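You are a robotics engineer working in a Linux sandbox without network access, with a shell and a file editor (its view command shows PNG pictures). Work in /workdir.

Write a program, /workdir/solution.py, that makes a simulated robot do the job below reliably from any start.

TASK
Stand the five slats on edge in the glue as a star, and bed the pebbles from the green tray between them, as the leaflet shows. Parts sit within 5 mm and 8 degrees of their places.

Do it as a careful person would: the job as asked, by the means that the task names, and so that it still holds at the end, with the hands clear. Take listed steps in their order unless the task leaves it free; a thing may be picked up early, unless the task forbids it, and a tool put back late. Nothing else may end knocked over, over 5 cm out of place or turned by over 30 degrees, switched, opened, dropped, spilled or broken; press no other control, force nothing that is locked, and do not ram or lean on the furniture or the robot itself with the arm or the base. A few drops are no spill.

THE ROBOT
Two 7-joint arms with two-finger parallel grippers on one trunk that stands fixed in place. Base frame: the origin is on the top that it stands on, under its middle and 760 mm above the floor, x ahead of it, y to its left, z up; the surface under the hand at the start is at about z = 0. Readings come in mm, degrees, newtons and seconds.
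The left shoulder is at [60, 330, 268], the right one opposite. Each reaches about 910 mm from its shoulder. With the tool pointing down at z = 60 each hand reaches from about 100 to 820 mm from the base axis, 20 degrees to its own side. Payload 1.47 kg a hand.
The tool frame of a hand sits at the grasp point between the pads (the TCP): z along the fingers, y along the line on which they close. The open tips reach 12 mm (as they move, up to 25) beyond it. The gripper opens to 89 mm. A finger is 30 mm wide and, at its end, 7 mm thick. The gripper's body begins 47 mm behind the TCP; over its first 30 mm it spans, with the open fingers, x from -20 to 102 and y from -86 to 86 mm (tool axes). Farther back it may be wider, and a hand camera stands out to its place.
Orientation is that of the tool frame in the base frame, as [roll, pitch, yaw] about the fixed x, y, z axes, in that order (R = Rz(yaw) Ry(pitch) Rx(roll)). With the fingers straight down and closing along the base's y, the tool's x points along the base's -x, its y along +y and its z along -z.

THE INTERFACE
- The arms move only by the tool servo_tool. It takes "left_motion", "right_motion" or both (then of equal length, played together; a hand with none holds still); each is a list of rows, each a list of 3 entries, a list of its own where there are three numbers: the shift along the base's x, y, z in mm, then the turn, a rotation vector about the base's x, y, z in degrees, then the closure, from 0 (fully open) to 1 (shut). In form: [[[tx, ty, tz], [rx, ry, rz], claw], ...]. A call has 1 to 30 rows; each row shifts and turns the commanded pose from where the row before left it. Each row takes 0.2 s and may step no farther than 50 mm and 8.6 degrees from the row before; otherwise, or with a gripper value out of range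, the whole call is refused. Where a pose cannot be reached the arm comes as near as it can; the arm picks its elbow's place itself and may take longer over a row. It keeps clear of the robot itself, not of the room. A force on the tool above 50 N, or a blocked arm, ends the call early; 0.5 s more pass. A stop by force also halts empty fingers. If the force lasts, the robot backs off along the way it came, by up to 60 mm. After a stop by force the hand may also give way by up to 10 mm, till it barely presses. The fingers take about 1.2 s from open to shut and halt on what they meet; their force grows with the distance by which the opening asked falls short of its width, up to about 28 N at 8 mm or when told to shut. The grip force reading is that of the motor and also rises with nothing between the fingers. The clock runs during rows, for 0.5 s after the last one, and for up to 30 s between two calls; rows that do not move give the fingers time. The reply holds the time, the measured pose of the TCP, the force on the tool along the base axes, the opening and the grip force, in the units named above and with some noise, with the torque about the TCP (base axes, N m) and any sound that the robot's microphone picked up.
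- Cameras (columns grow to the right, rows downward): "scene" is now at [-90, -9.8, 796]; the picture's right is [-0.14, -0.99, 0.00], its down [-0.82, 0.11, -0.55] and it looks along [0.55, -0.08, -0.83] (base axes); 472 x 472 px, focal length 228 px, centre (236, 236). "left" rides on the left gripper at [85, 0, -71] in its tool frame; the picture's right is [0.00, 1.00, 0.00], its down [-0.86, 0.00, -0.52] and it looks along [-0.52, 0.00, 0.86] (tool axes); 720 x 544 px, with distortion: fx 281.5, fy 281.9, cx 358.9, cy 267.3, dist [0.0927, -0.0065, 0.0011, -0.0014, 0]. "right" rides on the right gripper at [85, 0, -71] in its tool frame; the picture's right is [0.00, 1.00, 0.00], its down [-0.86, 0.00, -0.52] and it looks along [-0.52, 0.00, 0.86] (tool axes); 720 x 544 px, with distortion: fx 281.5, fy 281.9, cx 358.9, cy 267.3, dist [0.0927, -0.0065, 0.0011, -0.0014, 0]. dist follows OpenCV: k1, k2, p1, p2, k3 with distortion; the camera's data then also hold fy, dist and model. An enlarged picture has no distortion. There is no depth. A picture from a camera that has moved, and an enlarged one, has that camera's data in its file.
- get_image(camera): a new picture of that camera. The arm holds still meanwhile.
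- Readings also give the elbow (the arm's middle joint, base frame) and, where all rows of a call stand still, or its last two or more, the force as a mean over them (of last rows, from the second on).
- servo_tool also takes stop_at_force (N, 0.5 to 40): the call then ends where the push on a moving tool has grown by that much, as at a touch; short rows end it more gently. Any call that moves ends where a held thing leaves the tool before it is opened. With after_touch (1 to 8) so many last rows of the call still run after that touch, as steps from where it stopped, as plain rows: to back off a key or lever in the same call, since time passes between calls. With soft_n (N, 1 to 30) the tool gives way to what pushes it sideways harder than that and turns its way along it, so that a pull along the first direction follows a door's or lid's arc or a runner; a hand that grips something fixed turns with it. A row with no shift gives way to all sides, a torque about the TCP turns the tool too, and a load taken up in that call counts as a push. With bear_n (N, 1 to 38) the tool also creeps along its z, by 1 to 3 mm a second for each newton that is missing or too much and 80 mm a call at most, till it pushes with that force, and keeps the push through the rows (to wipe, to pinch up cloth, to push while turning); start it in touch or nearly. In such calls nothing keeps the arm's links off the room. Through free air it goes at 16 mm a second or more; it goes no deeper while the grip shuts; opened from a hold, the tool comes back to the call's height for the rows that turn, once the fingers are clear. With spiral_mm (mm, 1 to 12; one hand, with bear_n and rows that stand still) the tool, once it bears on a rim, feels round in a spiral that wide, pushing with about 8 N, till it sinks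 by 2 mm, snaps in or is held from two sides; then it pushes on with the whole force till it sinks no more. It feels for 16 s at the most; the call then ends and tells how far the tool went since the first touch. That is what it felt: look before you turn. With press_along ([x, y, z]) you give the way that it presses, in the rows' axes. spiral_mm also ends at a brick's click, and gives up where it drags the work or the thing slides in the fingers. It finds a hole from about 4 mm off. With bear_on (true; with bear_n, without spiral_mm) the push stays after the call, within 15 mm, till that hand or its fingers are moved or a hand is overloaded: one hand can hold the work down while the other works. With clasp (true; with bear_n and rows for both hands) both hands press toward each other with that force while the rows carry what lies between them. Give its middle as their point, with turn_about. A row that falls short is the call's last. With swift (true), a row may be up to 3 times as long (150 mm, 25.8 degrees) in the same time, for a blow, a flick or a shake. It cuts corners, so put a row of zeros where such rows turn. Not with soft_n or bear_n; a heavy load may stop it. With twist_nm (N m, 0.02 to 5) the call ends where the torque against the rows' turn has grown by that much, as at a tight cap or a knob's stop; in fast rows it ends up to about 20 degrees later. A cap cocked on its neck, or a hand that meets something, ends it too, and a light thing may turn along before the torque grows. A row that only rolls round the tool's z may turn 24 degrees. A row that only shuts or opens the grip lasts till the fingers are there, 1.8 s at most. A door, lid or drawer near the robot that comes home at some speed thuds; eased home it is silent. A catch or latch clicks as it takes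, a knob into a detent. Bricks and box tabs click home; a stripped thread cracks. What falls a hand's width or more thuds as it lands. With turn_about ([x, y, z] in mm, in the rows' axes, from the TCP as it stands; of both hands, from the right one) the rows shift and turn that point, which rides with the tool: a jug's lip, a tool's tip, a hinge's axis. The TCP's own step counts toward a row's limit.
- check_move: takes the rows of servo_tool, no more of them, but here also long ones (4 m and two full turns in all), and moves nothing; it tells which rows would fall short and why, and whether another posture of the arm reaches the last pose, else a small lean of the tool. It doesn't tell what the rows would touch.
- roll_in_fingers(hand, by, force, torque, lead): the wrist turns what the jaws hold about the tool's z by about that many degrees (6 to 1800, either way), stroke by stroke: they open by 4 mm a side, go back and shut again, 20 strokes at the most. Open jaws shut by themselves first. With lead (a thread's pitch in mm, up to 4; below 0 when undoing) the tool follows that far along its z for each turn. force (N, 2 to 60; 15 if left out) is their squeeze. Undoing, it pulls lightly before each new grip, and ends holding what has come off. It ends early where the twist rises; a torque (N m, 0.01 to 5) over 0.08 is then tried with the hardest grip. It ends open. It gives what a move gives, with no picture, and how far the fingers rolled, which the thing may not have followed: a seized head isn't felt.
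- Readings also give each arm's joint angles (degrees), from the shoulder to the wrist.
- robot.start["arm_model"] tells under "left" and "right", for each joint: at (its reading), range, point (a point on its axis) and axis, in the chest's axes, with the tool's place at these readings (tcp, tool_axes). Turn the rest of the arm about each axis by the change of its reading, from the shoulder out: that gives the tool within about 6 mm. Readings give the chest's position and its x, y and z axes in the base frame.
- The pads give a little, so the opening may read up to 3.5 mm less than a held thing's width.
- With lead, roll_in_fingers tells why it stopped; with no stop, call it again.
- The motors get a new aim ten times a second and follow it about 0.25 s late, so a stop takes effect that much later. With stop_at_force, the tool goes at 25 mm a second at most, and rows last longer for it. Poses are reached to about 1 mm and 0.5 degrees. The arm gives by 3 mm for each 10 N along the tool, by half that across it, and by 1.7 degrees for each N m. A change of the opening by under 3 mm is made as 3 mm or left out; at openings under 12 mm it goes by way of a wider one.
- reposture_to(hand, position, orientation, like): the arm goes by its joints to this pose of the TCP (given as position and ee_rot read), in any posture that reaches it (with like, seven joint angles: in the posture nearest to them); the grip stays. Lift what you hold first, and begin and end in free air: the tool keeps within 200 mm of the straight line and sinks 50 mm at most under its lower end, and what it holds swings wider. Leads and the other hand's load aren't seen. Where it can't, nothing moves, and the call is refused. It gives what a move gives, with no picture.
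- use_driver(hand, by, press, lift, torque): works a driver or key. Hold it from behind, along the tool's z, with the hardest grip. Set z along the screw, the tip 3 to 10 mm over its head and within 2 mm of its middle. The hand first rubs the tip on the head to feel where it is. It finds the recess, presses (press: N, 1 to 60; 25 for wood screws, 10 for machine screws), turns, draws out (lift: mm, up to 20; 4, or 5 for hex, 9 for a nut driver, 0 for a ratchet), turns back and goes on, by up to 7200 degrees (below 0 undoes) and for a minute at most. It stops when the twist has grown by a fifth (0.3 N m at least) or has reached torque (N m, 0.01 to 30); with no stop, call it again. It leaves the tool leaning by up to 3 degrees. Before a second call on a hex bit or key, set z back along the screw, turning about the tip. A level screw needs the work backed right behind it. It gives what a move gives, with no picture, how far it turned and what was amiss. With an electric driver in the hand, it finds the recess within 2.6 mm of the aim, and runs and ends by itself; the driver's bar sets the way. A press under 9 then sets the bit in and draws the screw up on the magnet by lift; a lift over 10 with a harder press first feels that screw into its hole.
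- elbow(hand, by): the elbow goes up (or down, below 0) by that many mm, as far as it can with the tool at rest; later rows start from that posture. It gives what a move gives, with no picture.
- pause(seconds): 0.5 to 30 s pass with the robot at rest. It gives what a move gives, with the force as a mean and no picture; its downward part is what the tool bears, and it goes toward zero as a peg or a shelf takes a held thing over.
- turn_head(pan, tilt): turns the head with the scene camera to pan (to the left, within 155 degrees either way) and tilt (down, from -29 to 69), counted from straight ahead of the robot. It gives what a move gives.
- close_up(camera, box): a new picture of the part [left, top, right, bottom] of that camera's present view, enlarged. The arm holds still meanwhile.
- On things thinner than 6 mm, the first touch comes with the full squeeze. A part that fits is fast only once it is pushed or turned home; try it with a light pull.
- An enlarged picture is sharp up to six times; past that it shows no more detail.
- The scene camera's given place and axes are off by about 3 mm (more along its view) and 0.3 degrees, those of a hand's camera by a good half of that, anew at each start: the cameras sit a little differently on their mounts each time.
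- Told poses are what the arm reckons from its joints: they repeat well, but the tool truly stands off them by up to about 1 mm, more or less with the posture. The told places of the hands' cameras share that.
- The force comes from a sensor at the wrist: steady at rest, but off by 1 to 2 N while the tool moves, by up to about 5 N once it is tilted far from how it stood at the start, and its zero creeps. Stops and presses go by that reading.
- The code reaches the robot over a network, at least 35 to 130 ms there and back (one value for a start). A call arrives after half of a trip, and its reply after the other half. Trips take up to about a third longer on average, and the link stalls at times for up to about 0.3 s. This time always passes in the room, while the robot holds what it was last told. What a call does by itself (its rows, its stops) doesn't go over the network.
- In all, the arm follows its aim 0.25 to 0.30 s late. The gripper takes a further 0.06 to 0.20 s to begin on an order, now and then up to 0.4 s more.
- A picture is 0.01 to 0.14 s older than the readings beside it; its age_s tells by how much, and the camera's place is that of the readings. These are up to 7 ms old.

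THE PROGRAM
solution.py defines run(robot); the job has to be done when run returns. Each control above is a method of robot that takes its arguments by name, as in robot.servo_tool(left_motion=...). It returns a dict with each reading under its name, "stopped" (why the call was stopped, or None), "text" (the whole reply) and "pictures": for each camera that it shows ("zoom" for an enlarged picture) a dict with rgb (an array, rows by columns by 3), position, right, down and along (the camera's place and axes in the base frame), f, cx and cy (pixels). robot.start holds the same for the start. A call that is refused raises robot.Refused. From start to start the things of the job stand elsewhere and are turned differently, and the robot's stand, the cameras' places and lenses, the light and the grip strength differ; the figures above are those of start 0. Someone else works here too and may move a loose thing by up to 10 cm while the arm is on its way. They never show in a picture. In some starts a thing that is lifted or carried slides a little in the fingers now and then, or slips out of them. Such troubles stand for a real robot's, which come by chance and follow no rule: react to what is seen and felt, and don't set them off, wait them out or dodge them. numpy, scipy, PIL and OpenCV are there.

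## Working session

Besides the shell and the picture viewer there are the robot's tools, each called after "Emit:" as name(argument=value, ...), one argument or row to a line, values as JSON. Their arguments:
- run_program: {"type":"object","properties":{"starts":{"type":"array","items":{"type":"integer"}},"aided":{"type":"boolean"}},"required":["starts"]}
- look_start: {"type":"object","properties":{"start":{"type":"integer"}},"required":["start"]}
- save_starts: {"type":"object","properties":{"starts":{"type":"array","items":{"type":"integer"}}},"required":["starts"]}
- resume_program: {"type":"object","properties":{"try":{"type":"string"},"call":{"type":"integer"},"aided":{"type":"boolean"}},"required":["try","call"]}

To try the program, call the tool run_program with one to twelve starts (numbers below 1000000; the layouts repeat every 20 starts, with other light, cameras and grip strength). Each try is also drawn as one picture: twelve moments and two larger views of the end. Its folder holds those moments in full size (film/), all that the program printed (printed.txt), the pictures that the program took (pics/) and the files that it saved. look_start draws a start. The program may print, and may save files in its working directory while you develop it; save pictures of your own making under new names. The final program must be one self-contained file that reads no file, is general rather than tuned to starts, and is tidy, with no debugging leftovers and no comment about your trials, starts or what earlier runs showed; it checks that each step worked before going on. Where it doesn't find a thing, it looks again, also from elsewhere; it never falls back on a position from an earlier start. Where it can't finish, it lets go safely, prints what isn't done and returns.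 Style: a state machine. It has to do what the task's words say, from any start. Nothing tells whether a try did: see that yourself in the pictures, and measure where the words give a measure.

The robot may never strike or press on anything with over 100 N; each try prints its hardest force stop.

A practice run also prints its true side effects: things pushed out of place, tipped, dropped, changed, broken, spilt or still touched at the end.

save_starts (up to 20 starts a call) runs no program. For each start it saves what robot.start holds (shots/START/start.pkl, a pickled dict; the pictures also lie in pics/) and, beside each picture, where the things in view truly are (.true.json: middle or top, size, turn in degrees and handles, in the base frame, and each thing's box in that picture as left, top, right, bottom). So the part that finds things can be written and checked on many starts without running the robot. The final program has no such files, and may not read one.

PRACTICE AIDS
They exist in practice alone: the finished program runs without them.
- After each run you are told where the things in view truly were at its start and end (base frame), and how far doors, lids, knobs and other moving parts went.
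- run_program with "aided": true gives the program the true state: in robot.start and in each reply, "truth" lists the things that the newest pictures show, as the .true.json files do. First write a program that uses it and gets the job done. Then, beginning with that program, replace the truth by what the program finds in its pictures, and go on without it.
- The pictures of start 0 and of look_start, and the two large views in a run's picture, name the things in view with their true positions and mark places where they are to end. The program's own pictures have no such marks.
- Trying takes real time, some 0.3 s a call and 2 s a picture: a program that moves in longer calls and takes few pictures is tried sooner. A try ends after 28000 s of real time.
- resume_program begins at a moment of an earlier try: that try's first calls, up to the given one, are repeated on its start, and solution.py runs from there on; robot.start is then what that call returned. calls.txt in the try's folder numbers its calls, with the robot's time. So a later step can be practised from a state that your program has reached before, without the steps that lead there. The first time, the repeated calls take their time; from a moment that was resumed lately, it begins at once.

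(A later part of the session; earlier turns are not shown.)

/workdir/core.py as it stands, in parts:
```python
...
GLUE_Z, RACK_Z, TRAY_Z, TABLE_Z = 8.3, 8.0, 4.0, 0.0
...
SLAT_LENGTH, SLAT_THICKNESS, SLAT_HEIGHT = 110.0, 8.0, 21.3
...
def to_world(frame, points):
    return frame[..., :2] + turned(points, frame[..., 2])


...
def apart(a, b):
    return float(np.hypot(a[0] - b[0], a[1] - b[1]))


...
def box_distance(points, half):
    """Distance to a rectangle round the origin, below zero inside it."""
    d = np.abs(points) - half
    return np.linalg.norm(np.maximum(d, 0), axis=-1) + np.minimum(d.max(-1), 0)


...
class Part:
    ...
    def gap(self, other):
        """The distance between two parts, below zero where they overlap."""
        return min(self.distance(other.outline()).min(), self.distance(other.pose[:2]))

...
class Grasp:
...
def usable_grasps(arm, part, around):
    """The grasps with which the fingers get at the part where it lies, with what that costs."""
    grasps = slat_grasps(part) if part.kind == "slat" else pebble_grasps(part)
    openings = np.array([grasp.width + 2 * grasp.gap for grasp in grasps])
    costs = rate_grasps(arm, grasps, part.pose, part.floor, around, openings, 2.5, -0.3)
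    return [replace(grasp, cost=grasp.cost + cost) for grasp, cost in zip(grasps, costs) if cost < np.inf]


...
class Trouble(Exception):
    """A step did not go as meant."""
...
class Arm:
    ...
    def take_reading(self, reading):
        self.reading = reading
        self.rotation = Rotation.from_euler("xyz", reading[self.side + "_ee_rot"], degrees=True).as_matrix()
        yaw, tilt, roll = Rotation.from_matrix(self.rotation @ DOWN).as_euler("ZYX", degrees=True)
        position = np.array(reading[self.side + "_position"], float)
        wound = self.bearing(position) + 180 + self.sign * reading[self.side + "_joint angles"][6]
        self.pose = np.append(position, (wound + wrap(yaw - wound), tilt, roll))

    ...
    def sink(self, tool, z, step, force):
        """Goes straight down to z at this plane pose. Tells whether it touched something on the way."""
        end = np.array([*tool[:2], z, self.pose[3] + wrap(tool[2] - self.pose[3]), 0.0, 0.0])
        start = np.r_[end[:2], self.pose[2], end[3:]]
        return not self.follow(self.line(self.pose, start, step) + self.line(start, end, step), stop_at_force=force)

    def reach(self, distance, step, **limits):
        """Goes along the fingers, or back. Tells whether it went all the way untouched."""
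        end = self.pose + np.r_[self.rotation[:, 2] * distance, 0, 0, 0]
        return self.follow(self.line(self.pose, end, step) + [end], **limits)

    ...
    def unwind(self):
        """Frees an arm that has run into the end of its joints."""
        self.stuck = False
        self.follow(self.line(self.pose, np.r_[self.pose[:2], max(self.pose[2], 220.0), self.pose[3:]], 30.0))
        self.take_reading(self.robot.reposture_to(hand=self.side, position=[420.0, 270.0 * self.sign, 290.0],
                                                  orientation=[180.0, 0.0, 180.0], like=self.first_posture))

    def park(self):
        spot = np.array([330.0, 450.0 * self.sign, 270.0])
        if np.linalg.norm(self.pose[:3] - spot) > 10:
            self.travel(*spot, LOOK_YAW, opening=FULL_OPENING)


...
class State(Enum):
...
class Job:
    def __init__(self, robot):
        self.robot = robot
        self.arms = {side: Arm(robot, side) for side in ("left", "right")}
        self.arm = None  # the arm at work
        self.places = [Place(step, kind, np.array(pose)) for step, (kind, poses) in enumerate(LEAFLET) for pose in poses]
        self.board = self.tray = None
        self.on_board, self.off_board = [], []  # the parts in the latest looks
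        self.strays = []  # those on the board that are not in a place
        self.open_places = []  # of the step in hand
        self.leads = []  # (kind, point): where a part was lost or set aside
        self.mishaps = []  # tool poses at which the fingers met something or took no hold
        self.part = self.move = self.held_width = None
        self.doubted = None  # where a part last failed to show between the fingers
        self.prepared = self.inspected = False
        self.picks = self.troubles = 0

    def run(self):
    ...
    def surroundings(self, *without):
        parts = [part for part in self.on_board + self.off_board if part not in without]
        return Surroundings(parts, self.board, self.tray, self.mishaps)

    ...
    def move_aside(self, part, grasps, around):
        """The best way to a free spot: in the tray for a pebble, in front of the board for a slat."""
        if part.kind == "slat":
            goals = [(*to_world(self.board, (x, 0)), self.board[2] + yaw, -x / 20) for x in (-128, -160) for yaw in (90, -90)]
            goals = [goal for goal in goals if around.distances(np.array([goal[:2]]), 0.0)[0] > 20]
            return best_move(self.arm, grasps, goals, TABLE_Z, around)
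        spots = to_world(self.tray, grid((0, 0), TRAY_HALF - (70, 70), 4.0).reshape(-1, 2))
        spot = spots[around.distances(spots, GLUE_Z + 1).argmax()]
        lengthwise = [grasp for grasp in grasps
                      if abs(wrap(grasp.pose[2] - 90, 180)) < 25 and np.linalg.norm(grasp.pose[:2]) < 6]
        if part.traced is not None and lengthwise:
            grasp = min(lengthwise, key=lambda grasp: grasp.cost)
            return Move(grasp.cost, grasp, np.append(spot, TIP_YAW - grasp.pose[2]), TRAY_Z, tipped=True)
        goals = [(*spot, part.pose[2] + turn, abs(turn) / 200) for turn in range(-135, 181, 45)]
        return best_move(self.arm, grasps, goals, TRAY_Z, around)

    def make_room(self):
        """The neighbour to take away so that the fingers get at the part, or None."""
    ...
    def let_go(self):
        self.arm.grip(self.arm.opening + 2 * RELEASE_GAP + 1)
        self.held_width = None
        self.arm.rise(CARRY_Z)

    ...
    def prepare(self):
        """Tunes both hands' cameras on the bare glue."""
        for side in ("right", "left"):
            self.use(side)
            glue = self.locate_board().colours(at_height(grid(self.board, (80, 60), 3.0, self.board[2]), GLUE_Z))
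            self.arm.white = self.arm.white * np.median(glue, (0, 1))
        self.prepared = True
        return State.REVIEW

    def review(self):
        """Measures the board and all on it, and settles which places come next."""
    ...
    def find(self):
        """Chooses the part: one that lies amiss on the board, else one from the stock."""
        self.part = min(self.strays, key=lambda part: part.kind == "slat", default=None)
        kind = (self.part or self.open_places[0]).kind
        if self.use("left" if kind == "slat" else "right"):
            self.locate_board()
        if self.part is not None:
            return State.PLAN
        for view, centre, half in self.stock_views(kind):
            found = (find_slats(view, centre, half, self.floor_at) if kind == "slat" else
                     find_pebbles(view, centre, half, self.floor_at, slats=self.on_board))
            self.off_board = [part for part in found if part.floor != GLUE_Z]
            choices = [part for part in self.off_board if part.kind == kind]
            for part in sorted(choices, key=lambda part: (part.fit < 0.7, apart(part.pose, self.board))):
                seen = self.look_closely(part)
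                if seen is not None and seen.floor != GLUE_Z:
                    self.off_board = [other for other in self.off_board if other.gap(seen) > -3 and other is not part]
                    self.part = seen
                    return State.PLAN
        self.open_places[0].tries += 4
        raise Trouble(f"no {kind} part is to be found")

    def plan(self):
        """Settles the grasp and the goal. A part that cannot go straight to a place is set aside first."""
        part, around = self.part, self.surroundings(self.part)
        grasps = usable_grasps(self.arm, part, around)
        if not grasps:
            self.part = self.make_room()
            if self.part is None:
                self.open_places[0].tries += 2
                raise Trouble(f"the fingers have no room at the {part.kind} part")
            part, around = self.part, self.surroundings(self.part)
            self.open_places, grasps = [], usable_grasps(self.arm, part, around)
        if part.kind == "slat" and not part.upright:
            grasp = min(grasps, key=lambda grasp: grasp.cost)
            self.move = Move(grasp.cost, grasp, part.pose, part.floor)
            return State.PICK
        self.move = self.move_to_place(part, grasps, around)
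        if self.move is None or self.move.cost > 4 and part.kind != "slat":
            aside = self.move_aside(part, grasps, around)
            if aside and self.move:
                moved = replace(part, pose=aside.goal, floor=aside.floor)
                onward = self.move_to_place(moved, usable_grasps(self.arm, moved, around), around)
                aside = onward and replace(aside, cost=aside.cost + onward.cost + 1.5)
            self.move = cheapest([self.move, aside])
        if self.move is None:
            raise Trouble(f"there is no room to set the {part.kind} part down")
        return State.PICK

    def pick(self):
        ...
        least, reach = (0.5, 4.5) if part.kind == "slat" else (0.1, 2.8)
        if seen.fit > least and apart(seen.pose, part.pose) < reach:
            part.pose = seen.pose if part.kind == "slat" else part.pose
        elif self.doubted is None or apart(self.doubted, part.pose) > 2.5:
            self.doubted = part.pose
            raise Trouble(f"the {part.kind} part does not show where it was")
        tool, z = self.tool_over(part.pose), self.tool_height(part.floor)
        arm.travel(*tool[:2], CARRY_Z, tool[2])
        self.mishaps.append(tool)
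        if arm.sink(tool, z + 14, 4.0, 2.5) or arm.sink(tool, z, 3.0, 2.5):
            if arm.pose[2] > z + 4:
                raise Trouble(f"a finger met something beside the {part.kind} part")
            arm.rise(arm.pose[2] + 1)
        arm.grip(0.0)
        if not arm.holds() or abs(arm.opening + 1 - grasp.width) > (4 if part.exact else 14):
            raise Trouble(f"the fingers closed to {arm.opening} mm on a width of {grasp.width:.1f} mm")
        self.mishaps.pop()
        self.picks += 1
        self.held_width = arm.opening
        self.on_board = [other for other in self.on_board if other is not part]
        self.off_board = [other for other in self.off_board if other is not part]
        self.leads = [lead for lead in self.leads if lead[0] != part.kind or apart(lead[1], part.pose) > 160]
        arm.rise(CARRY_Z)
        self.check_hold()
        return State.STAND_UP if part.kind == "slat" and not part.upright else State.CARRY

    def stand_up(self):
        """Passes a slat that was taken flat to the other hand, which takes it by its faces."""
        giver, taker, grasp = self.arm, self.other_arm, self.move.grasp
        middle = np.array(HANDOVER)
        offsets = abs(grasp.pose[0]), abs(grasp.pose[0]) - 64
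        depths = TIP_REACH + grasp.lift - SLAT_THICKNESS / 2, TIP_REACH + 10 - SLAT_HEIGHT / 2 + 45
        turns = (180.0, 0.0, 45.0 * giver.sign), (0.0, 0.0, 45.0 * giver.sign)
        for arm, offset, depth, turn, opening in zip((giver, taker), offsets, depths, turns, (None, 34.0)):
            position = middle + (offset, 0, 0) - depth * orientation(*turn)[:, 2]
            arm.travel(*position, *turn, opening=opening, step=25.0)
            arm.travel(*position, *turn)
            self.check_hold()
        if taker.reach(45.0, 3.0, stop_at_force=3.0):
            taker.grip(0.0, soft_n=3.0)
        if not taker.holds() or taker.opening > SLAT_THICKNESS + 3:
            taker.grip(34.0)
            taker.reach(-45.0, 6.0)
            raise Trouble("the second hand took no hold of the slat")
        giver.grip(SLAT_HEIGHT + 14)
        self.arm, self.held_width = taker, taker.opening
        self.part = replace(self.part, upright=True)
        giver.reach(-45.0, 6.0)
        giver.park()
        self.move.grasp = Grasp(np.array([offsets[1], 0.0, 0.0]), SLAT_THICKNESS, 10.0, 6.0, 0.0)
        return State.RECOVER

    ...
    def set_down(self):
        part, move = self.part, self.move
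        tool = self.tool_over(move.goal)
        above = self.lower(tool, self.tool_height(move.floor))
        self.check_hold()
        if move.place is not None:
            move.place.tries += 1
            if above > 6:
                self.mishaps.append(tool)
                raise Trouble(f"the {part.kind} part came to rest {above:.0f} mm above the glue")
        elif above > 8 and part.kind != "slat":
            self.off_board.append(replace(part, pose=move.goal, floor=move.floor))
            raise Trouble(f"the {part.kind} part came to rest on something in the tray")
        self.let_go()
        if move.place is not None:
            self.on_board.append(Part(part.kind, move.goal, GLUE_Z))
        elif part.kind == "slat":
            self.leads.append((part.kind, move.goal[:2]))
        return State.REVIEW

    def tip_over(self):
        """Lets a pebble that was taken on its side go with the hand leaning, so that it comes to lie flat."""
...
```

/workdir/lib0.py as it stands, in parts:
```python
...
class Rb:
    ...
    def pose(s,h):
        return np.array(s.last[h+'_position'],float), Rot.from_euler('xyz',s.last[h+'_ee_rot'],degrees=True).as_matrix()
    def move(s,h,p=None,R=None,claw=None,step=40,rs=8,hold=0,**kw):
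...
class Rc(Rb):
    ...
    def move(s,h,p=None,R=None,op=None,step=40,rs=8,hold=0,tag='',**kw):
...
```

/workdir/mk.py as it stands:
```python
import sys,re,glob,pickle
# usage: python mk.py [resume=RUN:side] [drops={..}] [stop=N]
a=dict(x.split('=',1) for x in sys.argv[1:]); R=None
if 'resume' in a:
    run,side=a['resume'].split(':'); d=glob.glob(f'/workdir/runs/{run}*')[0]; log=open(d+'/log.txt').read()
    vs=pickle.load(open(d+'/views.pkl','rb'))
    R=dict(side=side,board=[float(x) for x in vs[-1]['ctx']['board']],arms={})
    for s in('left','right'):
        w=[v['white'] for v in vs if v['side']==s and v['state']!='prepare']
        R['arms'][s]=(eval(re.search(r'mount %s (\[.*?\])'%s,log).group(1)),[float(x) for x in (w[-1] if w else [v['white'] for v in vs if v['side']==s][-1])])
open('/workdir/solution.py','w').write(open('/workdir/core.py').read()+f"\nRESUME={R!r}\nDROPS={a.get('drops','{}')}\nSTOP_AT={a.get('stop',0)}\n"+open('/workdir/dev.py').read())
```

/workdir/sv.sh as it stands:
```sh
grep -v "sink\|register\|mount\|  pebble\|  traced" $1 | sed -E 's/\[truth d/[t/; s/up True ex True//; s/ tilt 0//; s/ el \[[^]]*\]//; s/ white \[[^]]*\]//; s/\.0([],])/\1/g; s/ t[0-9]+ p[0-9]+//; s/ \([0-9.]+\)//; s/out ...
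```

```bash
cd /workdir && for s in 31 33 36 39; do echo; echo S$s; sh sv.sh runs/022_start$s/log.txt | awk '/FORCED|!!/{f=1} /find red/{exit} f' | grep -v "^[0-9]* recover\|^[0-9]* review\|set_down" | cut -c1-150| head -42; done
```

```text
S31
   FORCED DROP row 4 of 10
83 carry [304, 41.9, 76, 143.8, -0.1, -0.1] op 0.0 j [42, -1, 8, 147, 0, 34, 14] 
!! CARRY: the slat part has left the fingers
89 find slat [332.5, 107.5, 172.8] 0.0 False of 0 [t [-0.5, -1.5] z 4.0 dyaw 6 tilt 89]
89 plan slat grasp [32, 0, 180] w 21.3 2.0 6.0 cost 0.0 to ASIDE shift [332.5, 107.5, 172.8] room 11.6
97 pick [299.6, 110.9, 76.1, -7.4, 0.3, 0] op 21.1 j [90, -16, -51, 157, -22, 36, -129] [331.2, 106.8, 172.5]
108 stand_up [318, -17.3, 117.9, 360.1, -0.1, 45.1] op 8.0 j [116, -42, -92, 163, -27, -1, -136] 
111 carry [231.3, -30.9, 75.5, 91.7, 0.2, -0.2] op 8.0 j [44, 19, 20, 122, 170, -41, -21] 
128 find slat [230.9, 1.8, 92.4] 0.0 True of 0 [t [0.1, -0.8] z 11.0 dyaw -0 tilt 180]
128 plan slat grasp [0, 0, 180] w 8.0 10.0 6.0 cost 0.1 to [-50.1, 37.6, -38] shift [-2.4, 1.1] room 28.0
136 pick [229.2, 1.7, 76.3, 272.4, 0, 0] op 8.0 j [31, -4, 32, 149, 3, 34, 153] [230.3, 1.5, 92.5]
139 carry [303.9, 41.9, 75.9, 143.9, 0.3, -0.2] op 8.0 j [29, -2, 21, 148, 1, 34, 13] 
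       slat [-50.1, 37.6, -38] err [-3, 0.6, 0.2] 3.0  [t [0.2, -0.5] z 19.0 dyaw -0 tilt 180]
151 find slat [395.6, 259.1, 175.2] 8.0 True of 1 [t [0.4, -0.1] z 19.0 dyaw -0]
151 plan slat grasp [0, 0, 0] w 8.0 10.0 6.0 cost 0.0 to [50.1, -37.6, -38] shift [1.8, -1.1] room 28.2
159 pick [395.4, 258.9, 76.4, 175.4, 0.1, 0.1] op 8.0 j [34, -8, -22, 154, -6, 34, 12] [395.6, 258.7, 175.3]
162 carry [411.2, -31.9, 75.3, 143.8, 0, -0.2] op 8.0 j [52, 19, -7, 120, 3, 41, 8] 
       slat [50.1, -37.6, -38] err [2, -0.9, 0.3] 2.2  [t [-0.4, -0.8] z 19.0 dyaw -0]
176 find slat [399.2, 298.9, 175.1] 8.0 True of 0 [t [-0.2, -0.9] z 19.0 dyaw -0]
176 plan slat grasp [0, 0, 0] w 8.0 10.0 6.0 cost 0.1 to [-50.1, -37.6, 38] shift [-2.3, -1.4] room 28.7
184 pick [399.3, 298.3, 76, 175.4, 0, -0.1] op 8.0 j [39, -10, -34, 154, -10, 34, 8] [399.3, 298.5, 175.2]
187 carry [305.6, -34.8, 76.4, 39.6, 0, 0.2] op 8.0 j [70, 9, -14, 134, 4, 37, -87] 
       slat [-50.1, -37.6, 38] err [-2.8, -1.2, 0.1] 3.1  [t [-0.6, -1.2] z 19.0 dyaw 0]

S33
   FORCED DROP row 12 of 18
58 carry [410, -5, 75.4, 39.2, -0.1, 0.4] op 0.0 j [32, 16, 12, 124, -6, 40, -93] 
!! CARRY: the slat part has left the fingers
       STRAY slat [41.4, 65.7, 64.8] False True 0.88 [t [-0.8, -0.3] z 12.0 dyaw -83 tilt 90]
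61 find slat [397.8, 21.3, 66.2] 8.3 False of 3 [t [-0.8, -0.3] z 12.0 dyaw -83 tilt 90]
61 plan slat grasp [32, 0, 180] w 21.3 2.0 6.0 cost 0.0 to ASIDE shift [397.8, 21.3, 66.2] room 43.2
69 pick [409.8, 51.4, 75.5, 246.3, 0.4, -0.3] op 21.1 j [11, 11, 28, 132, -9, 38, 112] [396.7, 21.3, 66]
80 stand_up [317.6, -17.8, 118.2, 360.2, 0.2, 45] op 8.1 j [116, -47, -98, 159, -55, 3, -114] 
83 carry [230.7, -80.3, 75.8, 91.6, -0.1, -0.2] op 8.1 j [30, 12, 30, 132, 170, -38, -25] 
98 find slat [230.6, -49.3, 90.9] 0.0 True of 0 [t [-0.6, 0.3] z 11.0 dyaw 0 tilt 180]
98 plan slat grasp [0, 0, 0] w 8.0 10.0 6.0 cost 0.1 to [50.1, 37.6, 38] shift [2.4, 1.1] room 28.3
106 pick [230.5, -49.2, 76.7, 90.9, 0.2, 0.1] op 8.1 j [48, 5, 18, 140, -2, 36, -22] [230.7, -49.4, 91]
109 carry [409.5, -6.1, 76.2, 39.3, -0.3, 0.1] op 8.1 j [30, 16, 14, 124, -6, 40, -92] 
       slat [50.1, 37.6, 38] err [3.2, 1.4, -0.2] 3.5  [t [-0.4, -0] z 19.0 dyaw -0 tilt 180]
120 find slat [389, 187.3, 154.3] 8.0 True of 2 [t [-1, -0.3] z 19.0 dyaw -0]
120 plan slat grasp [0, 0, 0] w 8.0 10.0 6.0 cost 0.0 to [-50.1, 37.6, -38] shift [-1.8, 1.1] room 28.5
128 pick [388.3, 187.3, 75.5, 154.2, 0.2, 0.2] op 8.1 j [30, -5, -7, 151, -1, 33, -2] [388.8, 187.2, 154.1]
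131 carry [305.6, -8.1, 76.1, 143.3, -0.2, -0.1] op 8.1 j [44, 5, 10, 139, -2, 36, 18] 
       slat [-50.1, 37.6, -38] err [-1.5, 2, 0.2] 2.5  [t [-0.9, -0.5] z 19.0 dyaw 0]
144 find slat [405.9, 222.9, 154.3] 8.0 True of 1 [t [-0.9, 0.1] z 19.0 dyaw -0]
144 plan slat grasp [0, 0, 0] w 8.0 10.0 6.0 cost 0.1 to [50.1, -37.6, -38] shift [2.4, -1.1] room 28.1
152 pick [406.5, 223, 75.7, 154.4, 0.1, -0.1] op 8.1 j [45, -5, -28, 150, -4, 34, -5] [406, 222.7, 154.2]
155 carry [412.2, -83, 75.8, 143.5, 0, -0.1] op 8.1 j [61, 26, -13, 110, 8, 45, 8] 
       slat [50.1, -37.6, -38] err [2.1, 0.1, -0.1] 2.1  [t [-0.4, -0.1] z 19.0 dyaw -0]
167 find slat [423.4, 259.5, 154.2] 8.0 True of 0 [t [-0.4, -0.5] z 19.0 dyaw -0]
167 plan slat grasp [0, 0, 0] w 8.0 10.0 6.0 cost 0.0 to [-50.1, -37.6, 38] shift [-1.8, -1.1] room 28.7
175 pick [423.6, 257.8, 76.1, 154.3, 0, 0] op 8.1 j [85, -10, -75, 148, -16, 35, -2] [423.4, 258.9, 154.3]
178 carry [306.5, -86.2, 76.8, 39.1, 0, -0.1] op 8.1 j [103, 22, -45, 124, 22, 42, -98] 
       slat [-50.1, -37.6, 38] err [-2, -0.5, -0.1] 2.1  [t [-0.3, -0.9] z 19.0 dyaw -0]

S36
   FORCED DROP row 10 of 17
127 carry [305.7, -86.2, 76.2, 39.6, 0.2, -0.3] op 8.1 j [98, 20, -39, 124, 19, 41, -95] 
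!! SET_DOWN: the slat part came to rest 32 mm above the glue
131 carry [229.2, -48.3, 75.9, 91.6, 0.1, 0] op 8.1 j [118, 8, -52, 140, 10, 36, -30] 
       STRAY slat [-1.2, -25, 52.8] True True 0.85 [t [-0.3, 0.2] z 19.0 dyaw 0]
       STRAY slat [58.1, -43.7, 144.6] True True 0.66 [t [0.8, -0.2] z 19.0 dyaw -1]
       slat [50.1, -37.6, -38] err [8, -6.1, 2.6] 10.1  [t [0.8, -0.2] z 19.0 dyaw -1]
141 find slat [357.3, -72.2, 54.8] 8.3 True of 0 [t [-0.3, 0.2] z 19.0 dyaw 0]
141 plan slat grasp [-8, 0, 0] w 8.0 10.0 6.0 cost 0.7 to [0, 0, 90] shift [0, 0] room 3.3
149 pick [351.5, -80, 75.6, 54.7, -0.1, -0.3] op 8.1 j [96, 25, -43, 120, 24, 44, -88] [356.1, -73.3, 54.7]
152 carry [356.7, -39.3, 76.6, 271.8, 0.1, 0.1] op 8.1 j [122, 51, -79, 122, 59, 63, 103] 
       STRAY slat [58.1, -43.5, 144] True True 0.61 [t [0.1, -0.4] z 19.0 dyaw -0]
       STRAY slat [56.7, 35.7, 42.9] True True 0.54 [t [2.5, -2.6] z 19.0 dyaw 5]
       slat [0, 0, 90] err [-0.4, -2, -0.2] 2.0  [t [0.2, 0.2] z 19.0 dyaw 0]
       slat [50.1, 37.6, 38] err [6.6, -1.9, 4.9] 6.9  [t [2.5, -2.6] z 19.0 dyaw 5]
       slat [50.1, -37.6, -38] err [8, -5.9, 2] 10.0  [t [0.1, -0.4] z 19.0 dyaw -0]
160 find slat [417.9, -88.6, 146.1] 8.3 True of 0 [t [0.1, -0.4] z 19.0 dyaw -0]
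160 plan slat grasp [0, 0, 0] w 8.0 10.0 6.0 cost 0.1 to [-50.1, 37.6, -38] shift [-2.3, 0.8] room 28.4
168 pick [418.3, -89.4, 76, 145.8, 0.1, -0.1] op 8.1 j [87, 34, -42, 107, 29, 50, -4] [418, -89.5, 146.2]
   FORCED DROP row 2 of 8
169 carry [304, -10.6, 75.9, 144.4, 0, 0] op 0.0 j [106, 9, -51, 139, 11, 36, 10] 
!! CARRY: the slat part has left the fingers
       STRAY slat [59.1, 33, 48.1] True True 0.55 [t [0.2, -0.1] z 19.0 dyaw -0]
       slat [50.1, 37.6, 38] err [9, -4.6, 10.1] 10.1  [t [0.2, -0.1] z 19.0 dyaw -0]
172 find slat [415.8, -11.9, 50.3] 8.3 True of 0 [t [0.2, -0.1] z 19.0 dyaw -0]
172 plan slat grasp [0, 0, 0] w 8.0 10.0 6.0 cost 0.0 to [50.1, 37.6, 38] shift [1.8, 1.1] room 28.5
180 pick [416.2, -12.3, 75.8, 50, 0.1, 0] op 8.1 j [164, -37, -115, 120, -44, 52, -56] [416.2, -12.4, 50]
183 carry [409.3, -6.6, 75.8, 40, 0, -0.2] op 8.1 j [161, -37, -113, 122, -45, 52, -65] 
       slat [50.1, 37.6, 38] err [1.2, 0.6, 0.4] 1.3  [t [-0.2, 0.3] z 19.0 dyaw 0]
200 find slat [238, 22.8, 100.3] 0.0 True of 0 [t [-3, 0.2] z 26.0 dyaw -5 tilt 23]
200 plan slat grasp [0, 0, 0] w 8.0 10.0 6.0 cost 0.1 to [-50.1, 37.6, -38] shift [-2.4, 1.1] room 28.2
205 pick [237.8, 21.4, 47.4, 99.1, -0.3, -0.1] op 19.5 j [79, 0, -19, 152, -0, 28, -20] [237.5, 21.6, 99.2]
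!! PICK: a finger met something beside the slat part
219 find slat [242.9, -26.5, 130.6] 0.0 True of 0 [t [0.1, 1.5] z 16.0 dyaw 0 tilt 9]
219 plan slat grasp [0, 0, 0] w 8.0 10.0 6.0 cost 0.1 to [-50.1, 37.6, -38] shift [-2.4, 1.1] room 28.3
223 pick [241.5, -25.8, 70.8, 130.8, 0.1, -0.1] op 20.1 j [59, 3, 4, 143, -0, 34, 14] [241.8, -25.7, 130.5]
!! PICK: a finger met something beside the slat part
234 find slat [239.5, -27.7, 127.9] 0.0 True of 0 [t [0.5, 1.7] z 16.0 dyaw 1 tilt 8]
234 plan slat grasp [-8, 0, 0] w 8.0 10.0 6.0 cost 0.8 to [-50.1, 37.6, -38] shift [-2.4, 1.1] room 22.1
239 pick [243.4, -33.8, 41.5, 127.6, 0, -0.2] op 19.5 j [61, 9, 2, 142, -1, 29, 12] [238.5, -27.1, 127.9]
!! PICK: a finger met something beside the slat part
252 find slat [240.4, -28.2, 127.8] 0.0 True of 0 [t [0.6, 1.2] z 16.0 dyaw 1 tilt 8]

S39
   FORCED DROP row 6 of 12
60 carry [408, -6.1, 76.4, 39.8, 0.2, 0] op 0.0 j [89, 22, -46, 124, 24, 43, -114] 
!! CARRY: the slat part has left the fingers
67 find slat [395.5, 36.3, 84.3] 0.0 False of 0 [t [0.5, 1.7] z 11.0 dyaw -82 tilt 89]
67 plan slat grasp [32, 0, 180] w 21.3 2.0 6.0 cost 0.0 to ASIDE shift [395.5, 36.3, 84.3] room 19.5
75 pick [398.6, 69.4, 76.5, 263.7, 0.2, 0] op 21.2 j [66, 8, -28, 137, 6, 37, 117] [395.8, 37.8, 83.9]
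83 stand_up [382.1, 16.6, 116.6, 180, -0.1, 45] op 21.2 j [122, -38, -90, 152, 23, 6, 2] 
!! STAND_UP: the second hand took no hold of the slat
86 carry [230.5, -81.9, 76.2, 91.6, -0.2, 0.1] op 21.2 j [176, -33, -106, 130, -44, 49, 10] 
98 find slat [229, -48.9, 91.7] 0.0 False of 0 [t [1, -0.1] z 4.0 dyaw 26 tilt 90]
98 plan slat grasp [-32, 0, 0] w 21.3 2.0 6.0 cost 0.0 to ASIDE shift [229, -48.9, 91.7] room 12.4
106 pick [230.8, -80.7, 76.2, 92.1, -0.1, 0.4] op 21.2 j [171, -50, -97, 128, -60, 62, 20] [229.4, -49.1, 91.7]
117 stand_up [318.2, -17.5, 118.2, 359.9, -0.2, 44.9] op 8.0 j [115, -41, -88, 164, -16, -1, -144] 
120 carry [230.6, -81.9, 76.2, 91.9, -0.2, 0.3] op 8.0 j [28, 12, 31, 132, 171, -38, -26] 
136 find slat [228.4, -50.8, 92] 0.0 True of 0 [t [0.6, -0.2] z 11.0 dyaw -0]
136 plan slat grasp [0, 0, 0] w 8.0 10.0 6.0 cost 0.1 to [50.1, 37.6, 38] shift [1.8, 1.1] room 27.9
144 pick [229.1, -51.2, 75.8, 92.2, 0, -0.3] op 8.0 j [47, 5, 19, 139, -4, 36, -19] [229, -51, 92.1]
147 carry [408.7, -5.7, 75.9, 39.9, 0, -0] op 8.0 j [32, 16, 12, 125, -5, 40, -93] 
       slat [50.1, 37.6, 38] err [1.9, 1.6, 0.2] 2.5  [t [-0.1, 0.5] z 19.0 dyaw 0]
160 find slat [366.6, 191.3, 18.3] 8.0 True of 2 [t [-0.6, 0.7] z 19.0 dyaw -0]
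160 plan slat grasp [0, 0, 180] w 8.0 10.0 6.0 cost 0.0 to [-50.1, 37.6, -38] shift [-1.8, 1.1] room 28.4
168 pick [366.4, 191, 76.4, 198.2, -0.2, -0.1] op 8.0 j [14, -9, 10, 155, 3, 34, 40] [366.6, 191.5, 18.2]
171 carry [304.6, -9.2, 76.3, 143.3, -0.2, 0.3] op 8.0 j [30, 6, 24, 139, -3, 36, 20] 
       slat [-50.1, 37.6, -38] err [-1.6, 0.8, 0.4] 1.8  [t [0.1, 0.3] z 19.0 dyaw 0]
182 find slat [354, 229.7, 18.3] 8.0 True of 1 [t [0, 0.3] z 19.0 dyaw -0]
182 plan slat grasp [0, 0, 180] w 8.0 10.0 6.0 cost 0.1 to [50.1, -37.6, -38] shift [2.4, -1.1] room 28.4
190 pick [353.6, 230.1, 76.1, 198.6, 0.1, -0] op 8.0 j [20, -14, -1, 160, -0, 34, 38] [354, 229.3, 18.3]
193 carry [411, -83.4, 76.2, 143.5, -0.2, 0.1] op 8.0 j [39, 25, 12, 110, -7, 45, 18] 
       slat [50.1, -37.6, -38] err [2, -0.7, 0.3] 2.1  [t [0.5, -0.1] z 19.0 dyaw -0]
204 find slat [341.1, 267.2, 18.2] 8.0 True of 0 [t [-0.1, 0.8] z 19.0 dyaw -0]
204 plan slat grasp [0, 0, 0] w 8.0 10.0 6.0 cost 0.0 to [-50.1, -37.6, 38] shift [-1.8, -1.1] room 28.5
212 pick [339.9, 266.9, 75.8, 18.5, -0.4, 0.1] op 8.0 j [77, -48, -71, 160, -58, 56, -107] [340.7, 267.1, 18.4]
215 carry [305.2, -86.3, 76.4, 39.6, -0.3, 0.1] op 8.0 j [176, -38, -111, 122, -47, 54, -48] 
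       slat [-50.1, -37.6, 38] err [-1.9, -0.6, 0.1] 2.0  [t [0.5, -0.1] z 19.0 dyaw 0]
```

```bash
cd /workdir && for s in 29 33 39; do echo; echo S$s; grep -v "register\|mount" runs/022_start$s/log.txt | grep -B9 -m1 "finger met something beside the [rtbg]" | sed -E 's/\[truth d/[t/; s/ el \[[^]]*\]//; s/ j \[[^]]*\]//; s/ white \[[^]]*\]//; s/\.0([],])/\1/g' | cut -c1-170;  grep "plan\|finger met\|pick (" runs/022_start$s/log.txt | grep -B2 "finger met something beside the [rtbg]" | grep -v '!!' | sed -E 's/ el \[[^]]*\]//; s/ j \[[^]]*\]//; s/\.0([],])/\1/g; s/ t[0-9]+ / /' | cut -c1-130 | head -12; done
```

```text
S29
      traced grey [410.8, -72, 130] fit 0.79 r 9.0 11.0 [t [23.2, -0] z 17.0 dyaw 122 tilt 0]
760 t1420 p175 review (3.3) board [358.45, -94.81, 1.46] n 15
       STRAY grey [52.9, 21.5, 128.5] True False 0.79 [t [23.2, -0] z 17.0 dyaw 122 tilt 0]
760 t1420 p175 find (0.0) grey [410.8, -72, 130] 8.3 True of 3 [t [23.2, -0] z 17.0 dyaw 122 tilt 0]
760 t1420 p175 plan (0.3) grey grasp [-6.9, -14.5, 245] w 21.3 4.5 4.0 cost 4.4 to ASIDE shift [457.5, -402.4, 130] room 24.0
      traced grey [411.5, -72.2, 24] fit 0.84 r 10.9 12.7 [t [22.5, 0.2] z 17.0 dyaw -132 tilt 0]
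      sink to 52.1 False z 52.3 off [-0.2, -0.3, 0.2] F [-0.2, -0.1, 0.2] op 29.4
      sink to 38.1 True z 46.8 off [-0.2, -0.2, -0.3] F [-0.2, 0.1, 0.1] op 29.4
765 t1432 p176 pick (0.1) [426.1, -68.1, 46.8, 374.7, 0.2, -0] op 29.4 [410.8, -72, 130]
!! PICK: a finger met something beside the grey part
760 p175 plan (0.3) grey grasp [-6.9, -14.5, 245] w 21.3 4.5 4.0 cost 4.4 to ASIDE shift [457.5, -402.4, 130] room 24.0
765 p176 pick (0.1) [426.1, -68.1, 46.8, 374.7, 0.2, -0] op 29.4 [410.8, -72, 130]
773 p178 plan (0.4) grey grasp [8.5, -12.4, 485] w 21.6 4.5 4.0 cost 4.3 to ASIDE shift [457.5, -402.4, 64] room 25.2
778 p179 pick (0.1) [427.4, -64.2, 47.5, 189, 0.2, 0.5] op 29.4 [412.3, -67, 64]
785 p181 plan (0.3) grey grasp [9.2, -13.1, 485] w 21.5 4.5 4.0 cost 7.2 to ASIDE shift [457.5, -402.4, 62] room 25.1
790 p182 pick (0.1) [427.7, -64.6, 47.5, 187, 0.2, -0.2] op 29.4 [411.9, -66.9, 62]
797 p184 plan (0.3) grey grasp [-1.4, -14.9, 445] w 22.9 4.5 4.0 cost 9.1 to ASIDE shift [457.5, -402.4, 104] room 24.5
802 p185 pick (0.1) [426.1, -63.7, 47.5, 189.2, 0, -0.2] op 31.3 [411.9, -65.7, 104]
809 p187 plan (0.3) grey grasp [-4.2, -15.4, 255] w 22.5 4.5 1.8 cost 6.8 to ASIDE shift [457.5, -402.4, 55] room 29.3
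814 p188 pick (0.1) [428.3, -64.4, 48, 354.8, 0, -0] op 26.0 [411.8, -63.1, 100]
822 p190 plan (0.3) grey grasp [0.1, -16, 270] w 22.5 4.5 1.8 cost 7.9 to ASIDE shift [457.5, -402.4, 36.1] room 29.1
827 p191 pick (0.1) [428.1, -63.9, 48.1, 351.2, -0.2, -0.2] op 26.0 [412.2, -62.3, 81.1]

S33
219 t412 p51 recover (0.0) [303.9, -46.3, 76.1, 356.7, 0, 0.1] op 0.0 
221 t418 p52 review (1.2) board [358.24, -45.45, 1.53] n 5
      pebble red ([485.4, -192.3, 30.8], False, True, 1.0) [t [-0.4, 0.3] z 13.0 dyaw -3 tilt 176]
229 t432 p55 find (3.4) red [485.4, -192.3, 30.8] 4.0 False of 13 [t [-0.4, 0.3] z 13.0 dyaw -3 tilt 176]
229 t432 p55 plan (0.8) black grasp [-2.7, -9.6, 435] w 26.0 4.5 4.0 cost 1.1 to ASIDE shift [451, -362.5, -121.8] room 11.7
      pebble black ([512.4, -200.2, -32.8], True, False, 0.79) [t [-1.4, 0.2] z 12.0 dyaw 1 tilt 0]
      sink to 47.8 False z 48.1 off [-0.3, 0.4, 0.1] F [1, 0.3, 0.6] op 34.0
      sink to 33.8 True z 46.6 off [0.5, -0.3, 0.2] F [0.5, 0.7, 1.2] op 34.0
234 t443 p56 pick (0.1) [505.1, -207.5, 46.6, 43.4, 0.3, 0.4] op 34.0 [512, -200.5, -31.8]
!! PICK: a finger met something beside the black part
229 p55 plan (0.8) black grasp [-2.7, -9.6, 435] w 26.0 4.5 4.0 cost 1.1 to ASIDE shift [451, -362.5, -121.8] room 11.7
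234 p56 pick (0.1) [505.1, -207.5, 46.6, 43.4, 0.3, 0.4] op 34.0 [512, -200.5, -31.8]
244 p59 plan (0.8) black grasp [-0.4, -14, 450] w 26.2 4.5 4.0 cost 1.9 to ASIDE shift [451, -362.5, -121.4] room 11.0
249 p60 pick (0.2) [503.9, -212.8, 46.4, 58.8, 0.1, 0] op 34.4 [511.9, -200.8, -31.4]

S39
479 t900 p106 tip_over (0.0) [435, -346.9, 76, 90.1, -0.1, -0.4] op 31.5 
482 t906 p107 review (1.9) board [357.95, -46.27, 1.67] n 10
      pebble tan ([421, -419.7, 174.9], True, True, 0.91) [t [-0, -0.3] z 12.0 dyaw 0 tilt 0]
488 t916 p109 find (1.2) tan [421, -419.7, 174.9] 4.0 True of 8 [t [-0, -0.3] z 12.0 dyaw 0 tilt 0]
488 t916 p109 plan (0.3) black grasp [-0.4, 0, 270] w 26.2 4.5 4.0 cost 0.0 to ASIDE shift [466.2, -362.7, -16.3] room 20.0
      pebble black ([397.1, -403.4, -26], True, False, 0.46) [t [-1.1, 0.4] z 12.0 dyaw 11 tilt 0]
      sink to 47.8 False z 47.6 off [-0.5, -0, -0.2] F [-0.5, 0.1, 0.3] op 33.5
      sink to 33.8 True z 44.8 off [1.3, -0.2, 0.2] F [-0.6, -0.5, 1.8] op 33.5
493 t925 p110 pick (0.1) [398.2, -403.3, 44.8, 253.9, 0.2, 0.1] op 33.5 [397.2, -403.2, -16.3]
!! PICK: a finger met something beside the black part
488 p109 plan (0.3) black grasp [-0.4, 0, 270] w 26.2 4.5 4.0 cost 0.0 to ASIDE shift [466.2, -362.7, -16.3] room 20.0
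493 p110 pick (0.1) [398.2, -403.3, 44.8, 253.9, 0.2, 0.1] op 33.5 [397.2, -403.2, -16.3]
503 p113 plan (0.5) black grasp [0.3, 7, 265] w 26.2 4.5 4.0 cost 0.3 to ASIDE shift [466.2, -362.7, -16.3] room 21.3
508 p114 pick (0.1) [399.5, -396.1, 44.2, 248.7, -0.1, 0.2] op 34.0 [396.9, -403.1, -16.3]
517 p117 plan (0.4) black grasp [-0.5, -0.1, 285] w 25.8 4.5 4.0 cost 0.4 to ASIDE shift [466.2, -362.7, -16.2] room 21.0
522 p118 pick (0.1) [396.2, -402.6, 44.4, 268.9, -0.4, -0.2] op 33.5 [397.1, -403.4, -16.2]
532 p121 plan (0.4) black grasp [-1.7, 6.8, 280] w 26.0 4.5 4.0 cost 0.5 to ASIDE shift [466.2, -362.7, -16] room 21.0
537 p122 pick (0.1) [397.6, -396.7, 43.6, 263.9, 0.1, 0.4] op 33.5 [397.2, -403.6, -16]
547 p125 plan (0.6) black grasp [1.3, -6.9, 285] w 25.8 4.5 4.0 cost 0.6 to ASIDE shift [466.2, -362.7, -15.6] room 20.9
552 p126 pick (0.2) [396.8, -410.7, 43.6, 269.1, 0.1, 0.1] op 34.0 [397.3, -403.6, -15.6]
562 p129 plan (0.4) black grasp [-0.4, -0.2, 300] w 24.8 4.5 4.0 cost 1.3 to ASIDE shift [466.2, -362.7, -16.2] room 20.0
567 p130 pick (0.1) [397.3, -403.7, 43.9, 283.7, 0.1, -0.2] op 32.8 [397.4, -403.7, -16.2]
```

```bash
cd /workdir && sh sv.sh runs/022_start29/log.txt | awk '/^352 pick/{f=1} f' | grep -v "^[0-9]* recover" | cut -c1-150 | head -32;  sh sv.sh runs/022_start29/log.txt | grep -n "slat" | tail -12 | cut -c1-170
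```

```text
352 pick [333.4, 209.7, 75.6, 7, -0.1, 0.2] op 8.1 j [89, -42, -72, 158, -54, 52, -110] [333.7, 210, 6.8]
355 carry [306.1, -134.6, 76.3, 39.7, -0.2, 0.2] op 8.1 j [97, 27, -37, 114, 22, 46, -94] 
360 set_down [306.1, -135, 75.3, 39.7, 0.2, -0.1] op 12.1 j [97, 27, -37, 114, 23, 46, -94] 
363 review board [358.24, -94.72, 1.32] n 5
       slat [-50.1, -37.6, 38] err [-1.6, -0.2, 0.1] 1.6  [t [-1.5, -1.3] z 19.0 dyaw 1]
374 find red [502.6, -293.6, -5.1] 4.0 True of 13 [t [-0.6, -0.4] z 13.0 dyaw 0]
374 plan red grasp [-10, 0.4, 355] w 24.0 4.5 4.0 cost 1.3 to [-42.6, 0, 0] shift [-1, -0.5] room 1.2
   TEXT right hand : row 9 (row 9: joint 6, 7 at its end (1 is at the shoulder); short by 3.0 mm and 5.0 degrees)
   TEXT right hand : row 1 (row 1: joint 6, 7 at its end (1 is at the shoulder); short by 4.0 mm and 7.0 degrees)
   TEXT right hand : row 1 (row 1: joint 6, 7 at its end (1 is at the shoulder); short by 4.0 mm and 7.0 degrees)
377 pick [450.6, -290.5, 122.6, 245.2, 5, 0] op 31.6 j [-52, 85, 104, 120, 101, -94, -176] [502.6, -293.6, -5.1]
!! PICK: the right arm did not get there: out of reach
   TEXT right hand : row 2 (row 2: joint 6, 7 at its end (1 is at the shoulder); short by 25.0 mm and 0.0 degrees)
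382 review board [358, -94.69, 1.49] n 5
388 find red [502.3, -293.8, -5.3] 4.0 True of 13 [t [-0.3, -0.2] z 13.0 dyaw 0]
388 plan red grasp [-10, 0.4, 355] w 24.0 4.5 4.0 cost 1.3 to [-42.6, 0, 0] shift [-1, -0.5] room 1.1
396 pick [492.6, -292, 76.5, 349.6, 0.1, -0.4] op 23.9 j [39, 9, -34, 135, 8, 38, -170] [502.3, -293.8, -5.3]
399 carry [305.1, -97.3, 76.1, 356.4, 0, 0.2] op 23.6 j [56, -9, -13, 155, -4, 33, -130] 
404 set_down [304.1, -96.9, 76, 356.4, -0.1, 0.2] op 26.7 j [56, -9, -12, 155, -3, 33, -130] 
409 review board [358.34, -94.57, 1.44] n 6
       red [-42.6, 0, 0] err [-0.7, -0.3, 0.9] 0.7  [t [-0.1, -1.1] z 17.0 dyaw -0]
414 find red [449.1, -443.1, 4.4] 4.0 True of 12 [t [-0.1, -0.9] z 13.0 dyaw 1]
414 plan red grasp [-0.4, 0.1, 260] w 28.9 4.5 4.0 cost 0.1 to ASIDE shift [449.5, -402.4, 4.4] room 14.3
422 pick [448.6, -442.1, 76.2, 264.3, -0.4, -0.1] op 27.6 j [34, 5, -50, 142, 5, 36, -104] [449.1, -443.1, 4.4]
424 carry [449.7, -401.9, 76, 264.8, 0.1, -0.1] op 27.6 j [37, 2, -47, 143, 3, 35, -98] 
429 set_down [449.1, -402.3, 76, 264.3, 0.1, -0.1] op 31.3 j [41, 3, -51, 144, 4, 35, -98] 
431 review board [358.12, -94.65, 1.62] n 6
435 find red [448.7, -403.5, 4.8] 4.0 True of 12 [t [0.3, -0.5] z 13.0 dyaw 0]
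435 plan red grasp [14, -0.5, 180] w 24.1 4.5 4.0 cost 1.9 to [42.6, 0, 0] shift [0, -0] room 1.9
443 pick [462.7, -403.3, 76.8, 185.2, 0, 0.1] op 23.9 j [20, 4, -30, 141, 4, 36, -18] [448.7, -403.5, 4.8]
446 carry [416.1, -94.1, 75.7, 181.6, -0.3, 0.1] op 23.9 j [41, 7, -7, 137, 2, 37, 31] 
451 set_down [415.4, -94.2, 76.4, 181.6, -0.3, 0.1] op 27.6 j [46, 7, -12, 137, 2, 37, 30] 
97:260 plan slat grasp [-32, 0, 0] w 21.3 2.0 6.0 cost 0.0 to ASIDE shift [232.4, -104, 90] room 10.4
104:298 find slat [230.2, -96.1, 90.1] 0.0 True of 0 [t [-0.2, -0.9] z 11.0 dyaw 1]
105:298 plan slat grasp [0, 0, 0] w 8.0 10.0 6.0 cost 0.0 to [-50.1, 37.6, -38] shift [-1.8, 1.1] room 28.5
110:       slat [-50.1, 37.6, -38] err [-1.2, 1.9, -0.4] 2.2  [t [-1, -1.4] z 19.0 dyaw 0]
111:322 find slat [339.5, 169.7, 6.7] 8.0 True of 1 [t [0.5, -0.7] z 19.0 dyaw 0]
112:322 plan slat grasp [0, 0, 180] w 8.0 10.0 6.0 cost 0.1 to [50.1, -37.6, -38] shift [2.4, -1.1] room 28.7
117:       slat [50.1, -37.6, -38] err [1.2, -0, -0.6] 1.2  [t [-0.5, -0.5] z 19.0 dyaw 0]
118:344 find slat [334.7, 209.6, 6.8] 8.0 True of 0 [t [0.3, -0.6] z 19.0 dyaw 0]
119:344 plan slat grasp [0, 0, 0] w 8.0 10.0 6.0 cost 0.0 to [-50.1, -37.6, 38] shift [-1.8, -1.1] room 28.1
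124:       slat [-50.1, -37.6, 38] err [-1.6, -0.2, 0.1] 1.6  [t [-1.5, -1.3] z 19.0 dyaw 1]
241:741 plan slat grasp [40, 0, 180] w 8.0 10.0 6.0 cost 9.7 to ASIDE shift [230.8, -98.2, 91.5] room 23.2
356:!! Not done: the slat part at [50, 38] on the board.
```

```bash
cd /workdir && python - <<'E'
s=open('core.py').read()
def rep(a,b):
    global s
    assert s.count(a)==1,(s.count(a),a); s=s.replace(a,b)
rep('''            self.off_board = [part for part in found if part.floor != GLUE_Z]
            choices = [part for part in self.off_board if part.kind == kind]
''','''            found = [part for part in found if part.floor != GLUE_Z]
            self.off_board = found + [part for part in self.off_board if box_distance(part.pose[:2] - centre, half) > 0]
            choices = [part for part in found if part.kind == kind]
''')
rep('''                    self.off_board = [other for other in self.off_board if other.gap(seen) > -3 and other is not part]
                    self.part = seen
''','''                    self.off_board = [other for other in self.off_board if other.gap(seen) > -3 and other is not part]
                    self.off_board.append(seen)
                    self.part = seen
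''')
rep('''        if not grasps:
            self.part = self.make_room()
            if self.part is None:
                self.open_places[0].tries += 2
                raise Trouble(f"the fingers have no room at the {part.kind} part")
            part, around = self.part, self.surroundings(self.part)
            self.open_places, grasps = [], usable_grasps(self.arm, part, around)
''','''        neighbour = self.make_room() if not grasps or self.misses % 4 == 3 else None
        if neighbour is not None:
            part, around = neighbour, self.surroundings(neighbour)
            self.part, self.open_places, grasps = part, [], usable_grasps(self.arm, part, around)
        elif not grasps:
            self.open_places[0].tries += 2
            raise Trouble(f"the fingers have no room at the {part.kind} part")
''')
rep('''        self.mishaps.append(tool)
        if arm.sink(tool, z + 14''','''        self.mishaps.append(tool)
        self.misses += 1
        if arm.sink(tool, z + 14''')
rep('''        self.picks += 1
        self.held_width = arm.opening
''','''        self.picks += 1
        self.misses, self.balked, self.held_width = 0, False, arm.opening
''')
rep('''        self.prepared = self.inspected = False
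        self.picks = self.troubles = 0
''','''        self.balked = False  # the held part has met something where it was to be set aside
        self.prepared = self.inspected = False
        self.picks = self.troubles = 0
        self.misses = 0  # failed picks in a row
''')
rep('''        elif above > 8 and part.kind != "slat":
            self.off_board.append(replace(part, pose=move.goal, floor=move.floor))
            raise Trouble(f"the {part.kind} part came to rest on something in the tray")
        self.let_go()
        if move.place is not None:
            self.on_board.append(Part(part.kind, move.goal, GLUE_Z))
        elif part.kind == "slat":
''','''        else:
            self.off_board.append(replace(part, pose=move.goal, floor=move.floor))
            if above > 8 and not self.balked:
                self.balked = True
                raise Trouble(f"the {part.kind} part came to rest on something as it was set aside")
        self.let_go()
        if move.place is not None:
            self.on_board.append(Part(part.kind, move.goal, GLUE_Z))
        elif part.kind == "slat":
''')
rep('''            goals = [(*to_world(self.board, (x, 0)), self.board[2] + yaw, -x / 20) for x in (-128, -160) for yaw in (90, -90)]
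''','''            goals = [(*to_world(self.board, (x, 0)), self.board[2] + yaw, -x / 20)
                     for x in (-128, -160, -192) for yaw in (90, -90)]
''')
rep('''        giver.park()
        self.move.grasp''','''        giver.park()
        taker.unwind()
        self.move.grasp''')
rep('''        self.take_reading(self.robot.reposture_to(hand=self.side, position=[420.0, 270.0 * self.sign, 290.0],''','''        self.take_reading(self.robot.reposture_to(hand=self.side, position=[380.0, 270.0 * self.sign, 290.0],''')
rep('''"""Frees an arm that has run into the end of its joints."""''','''"""Brings an arm whose joints have run to their ends, or flipped, back to an easy posture."""''')
open('core.py','w').write(s)
E
grep -n "move.grasp = Grasp" -B8 -A3 core.py; cat shots/0/pics/000_scene.true.json | head -c 600
```

```text
1269-            taker.reach(-45.0, 6.0)
1270-            raise Trouble("the second hand took no hold of the slat")
1271-        giver.grip(SLAT_HEIGHT + 14)
1272-        self.arm, self.held_width = taker, taker.opening
1273-        self.part = replace(self.part, upright=True)
1274-        giver.reach(-45.0, 6.0)
1275-        giver.park()
1276-        taker.unwind()
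1277:        self.move.grasp = Grasp(np.array([offsets[1], 0.0, 0.0]), SLAT_THICKNESS, 10.0, 6.0, 0.0)
1278-        return State.RECOVER
1279-
1280-    def carry(self):
{"time_s": 0.0, "things": [{"name": "painted slat", "centre": [364.0, 277.0, 19.0], "size": [8.0, 110.0, 21.0], "yaw": -97.0, "tilt": 0, "foot_top_z": [8.0, 29.0], "box": [142, 246, 151, 274]}, {"name": "painted slat", "centre": [360.0, 237.0, 19.0], "size": [8.0, 110.0, 21.0], "yaw": -97.0, "tilt": 0, "foot_top_z": [8.0, 29.0], "box": [153, 246, 161, 274]}, {"name": "painted slat", "centre": [355.0, 197.0, 19.0], "size": [8.0, 110.0, 21.0], "yaw": -97.0, "tilt": 0, "foot_top_z": [8.0, 29.0], "box": [164, 245, 171, 274]}, {"name": "painted slat", "centre": [339.0, 176.0, 19.0], "size": [8.0, 1
```

View /workdir/start0/pics/000_scene.png

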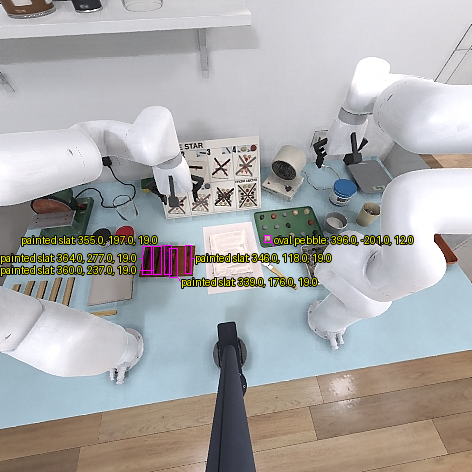

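```bash
cd /workdir && python - <<'E'
s=open('core.py').read()
def rep(a,b):
    global s
    assert s.count(a)==1,(s.count(a),a); s=s.replace(a,b)
rep('''        self.part = replace(self.part, upright=True)
        giver.reach(-45.0, 6.0)
        giver.park()
        taker.unwind()
        self.move.grasp = Grasp(np.array([offsets[1], 0.0, 0.0]), SLAT_THICKNESS, 10.0, 6.0, 0.0)
''','''        self.part = replace(self.part, upright=True)
        self.move.grasp = Grasp(np.array([offsets[1], 0.0, 0.0]), SLAT_THICKNESS, 10.0, 6.0, 0.0)
        giver.reach(-45.0, 6.0)
        giver.park()
        taker.unwind()
''')
a=s.index('        else:\n            self.off_board.append(replace(part, pose=move.goal'); b=s.index('        return State.REVIEW\n\n    def tip_over')
s=s[:a]+'''        if move.floor == GLUE_Z:
            self.on_board.append(Part(part.kind, move.goal, GLUE_Z))
        else:
            self.off_board.append(replace(part, pose=move.goal, floor=move.floor))
            if above > 8 and not self.balked:
                self.balked = True
                raise Trouble(f"the {part.kind} part came to rest on something as it was set aside")
            if move.floor != TRAY_Z:
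                self.leads.append((part.kind, move.goal[:2]))
        self.let_go()
'''+s[b:]
rep('''        self.leads = [lead for lead in self.leads if lead[0] != part.kind or apart(lead[1], part.pose) > 160]
''','')
open('core.py','w').write(s)
E
python mk.py 'drops={"rand":2}' && python -c "import solution" ; rm -f log.txt
```

```text
(no output)
```

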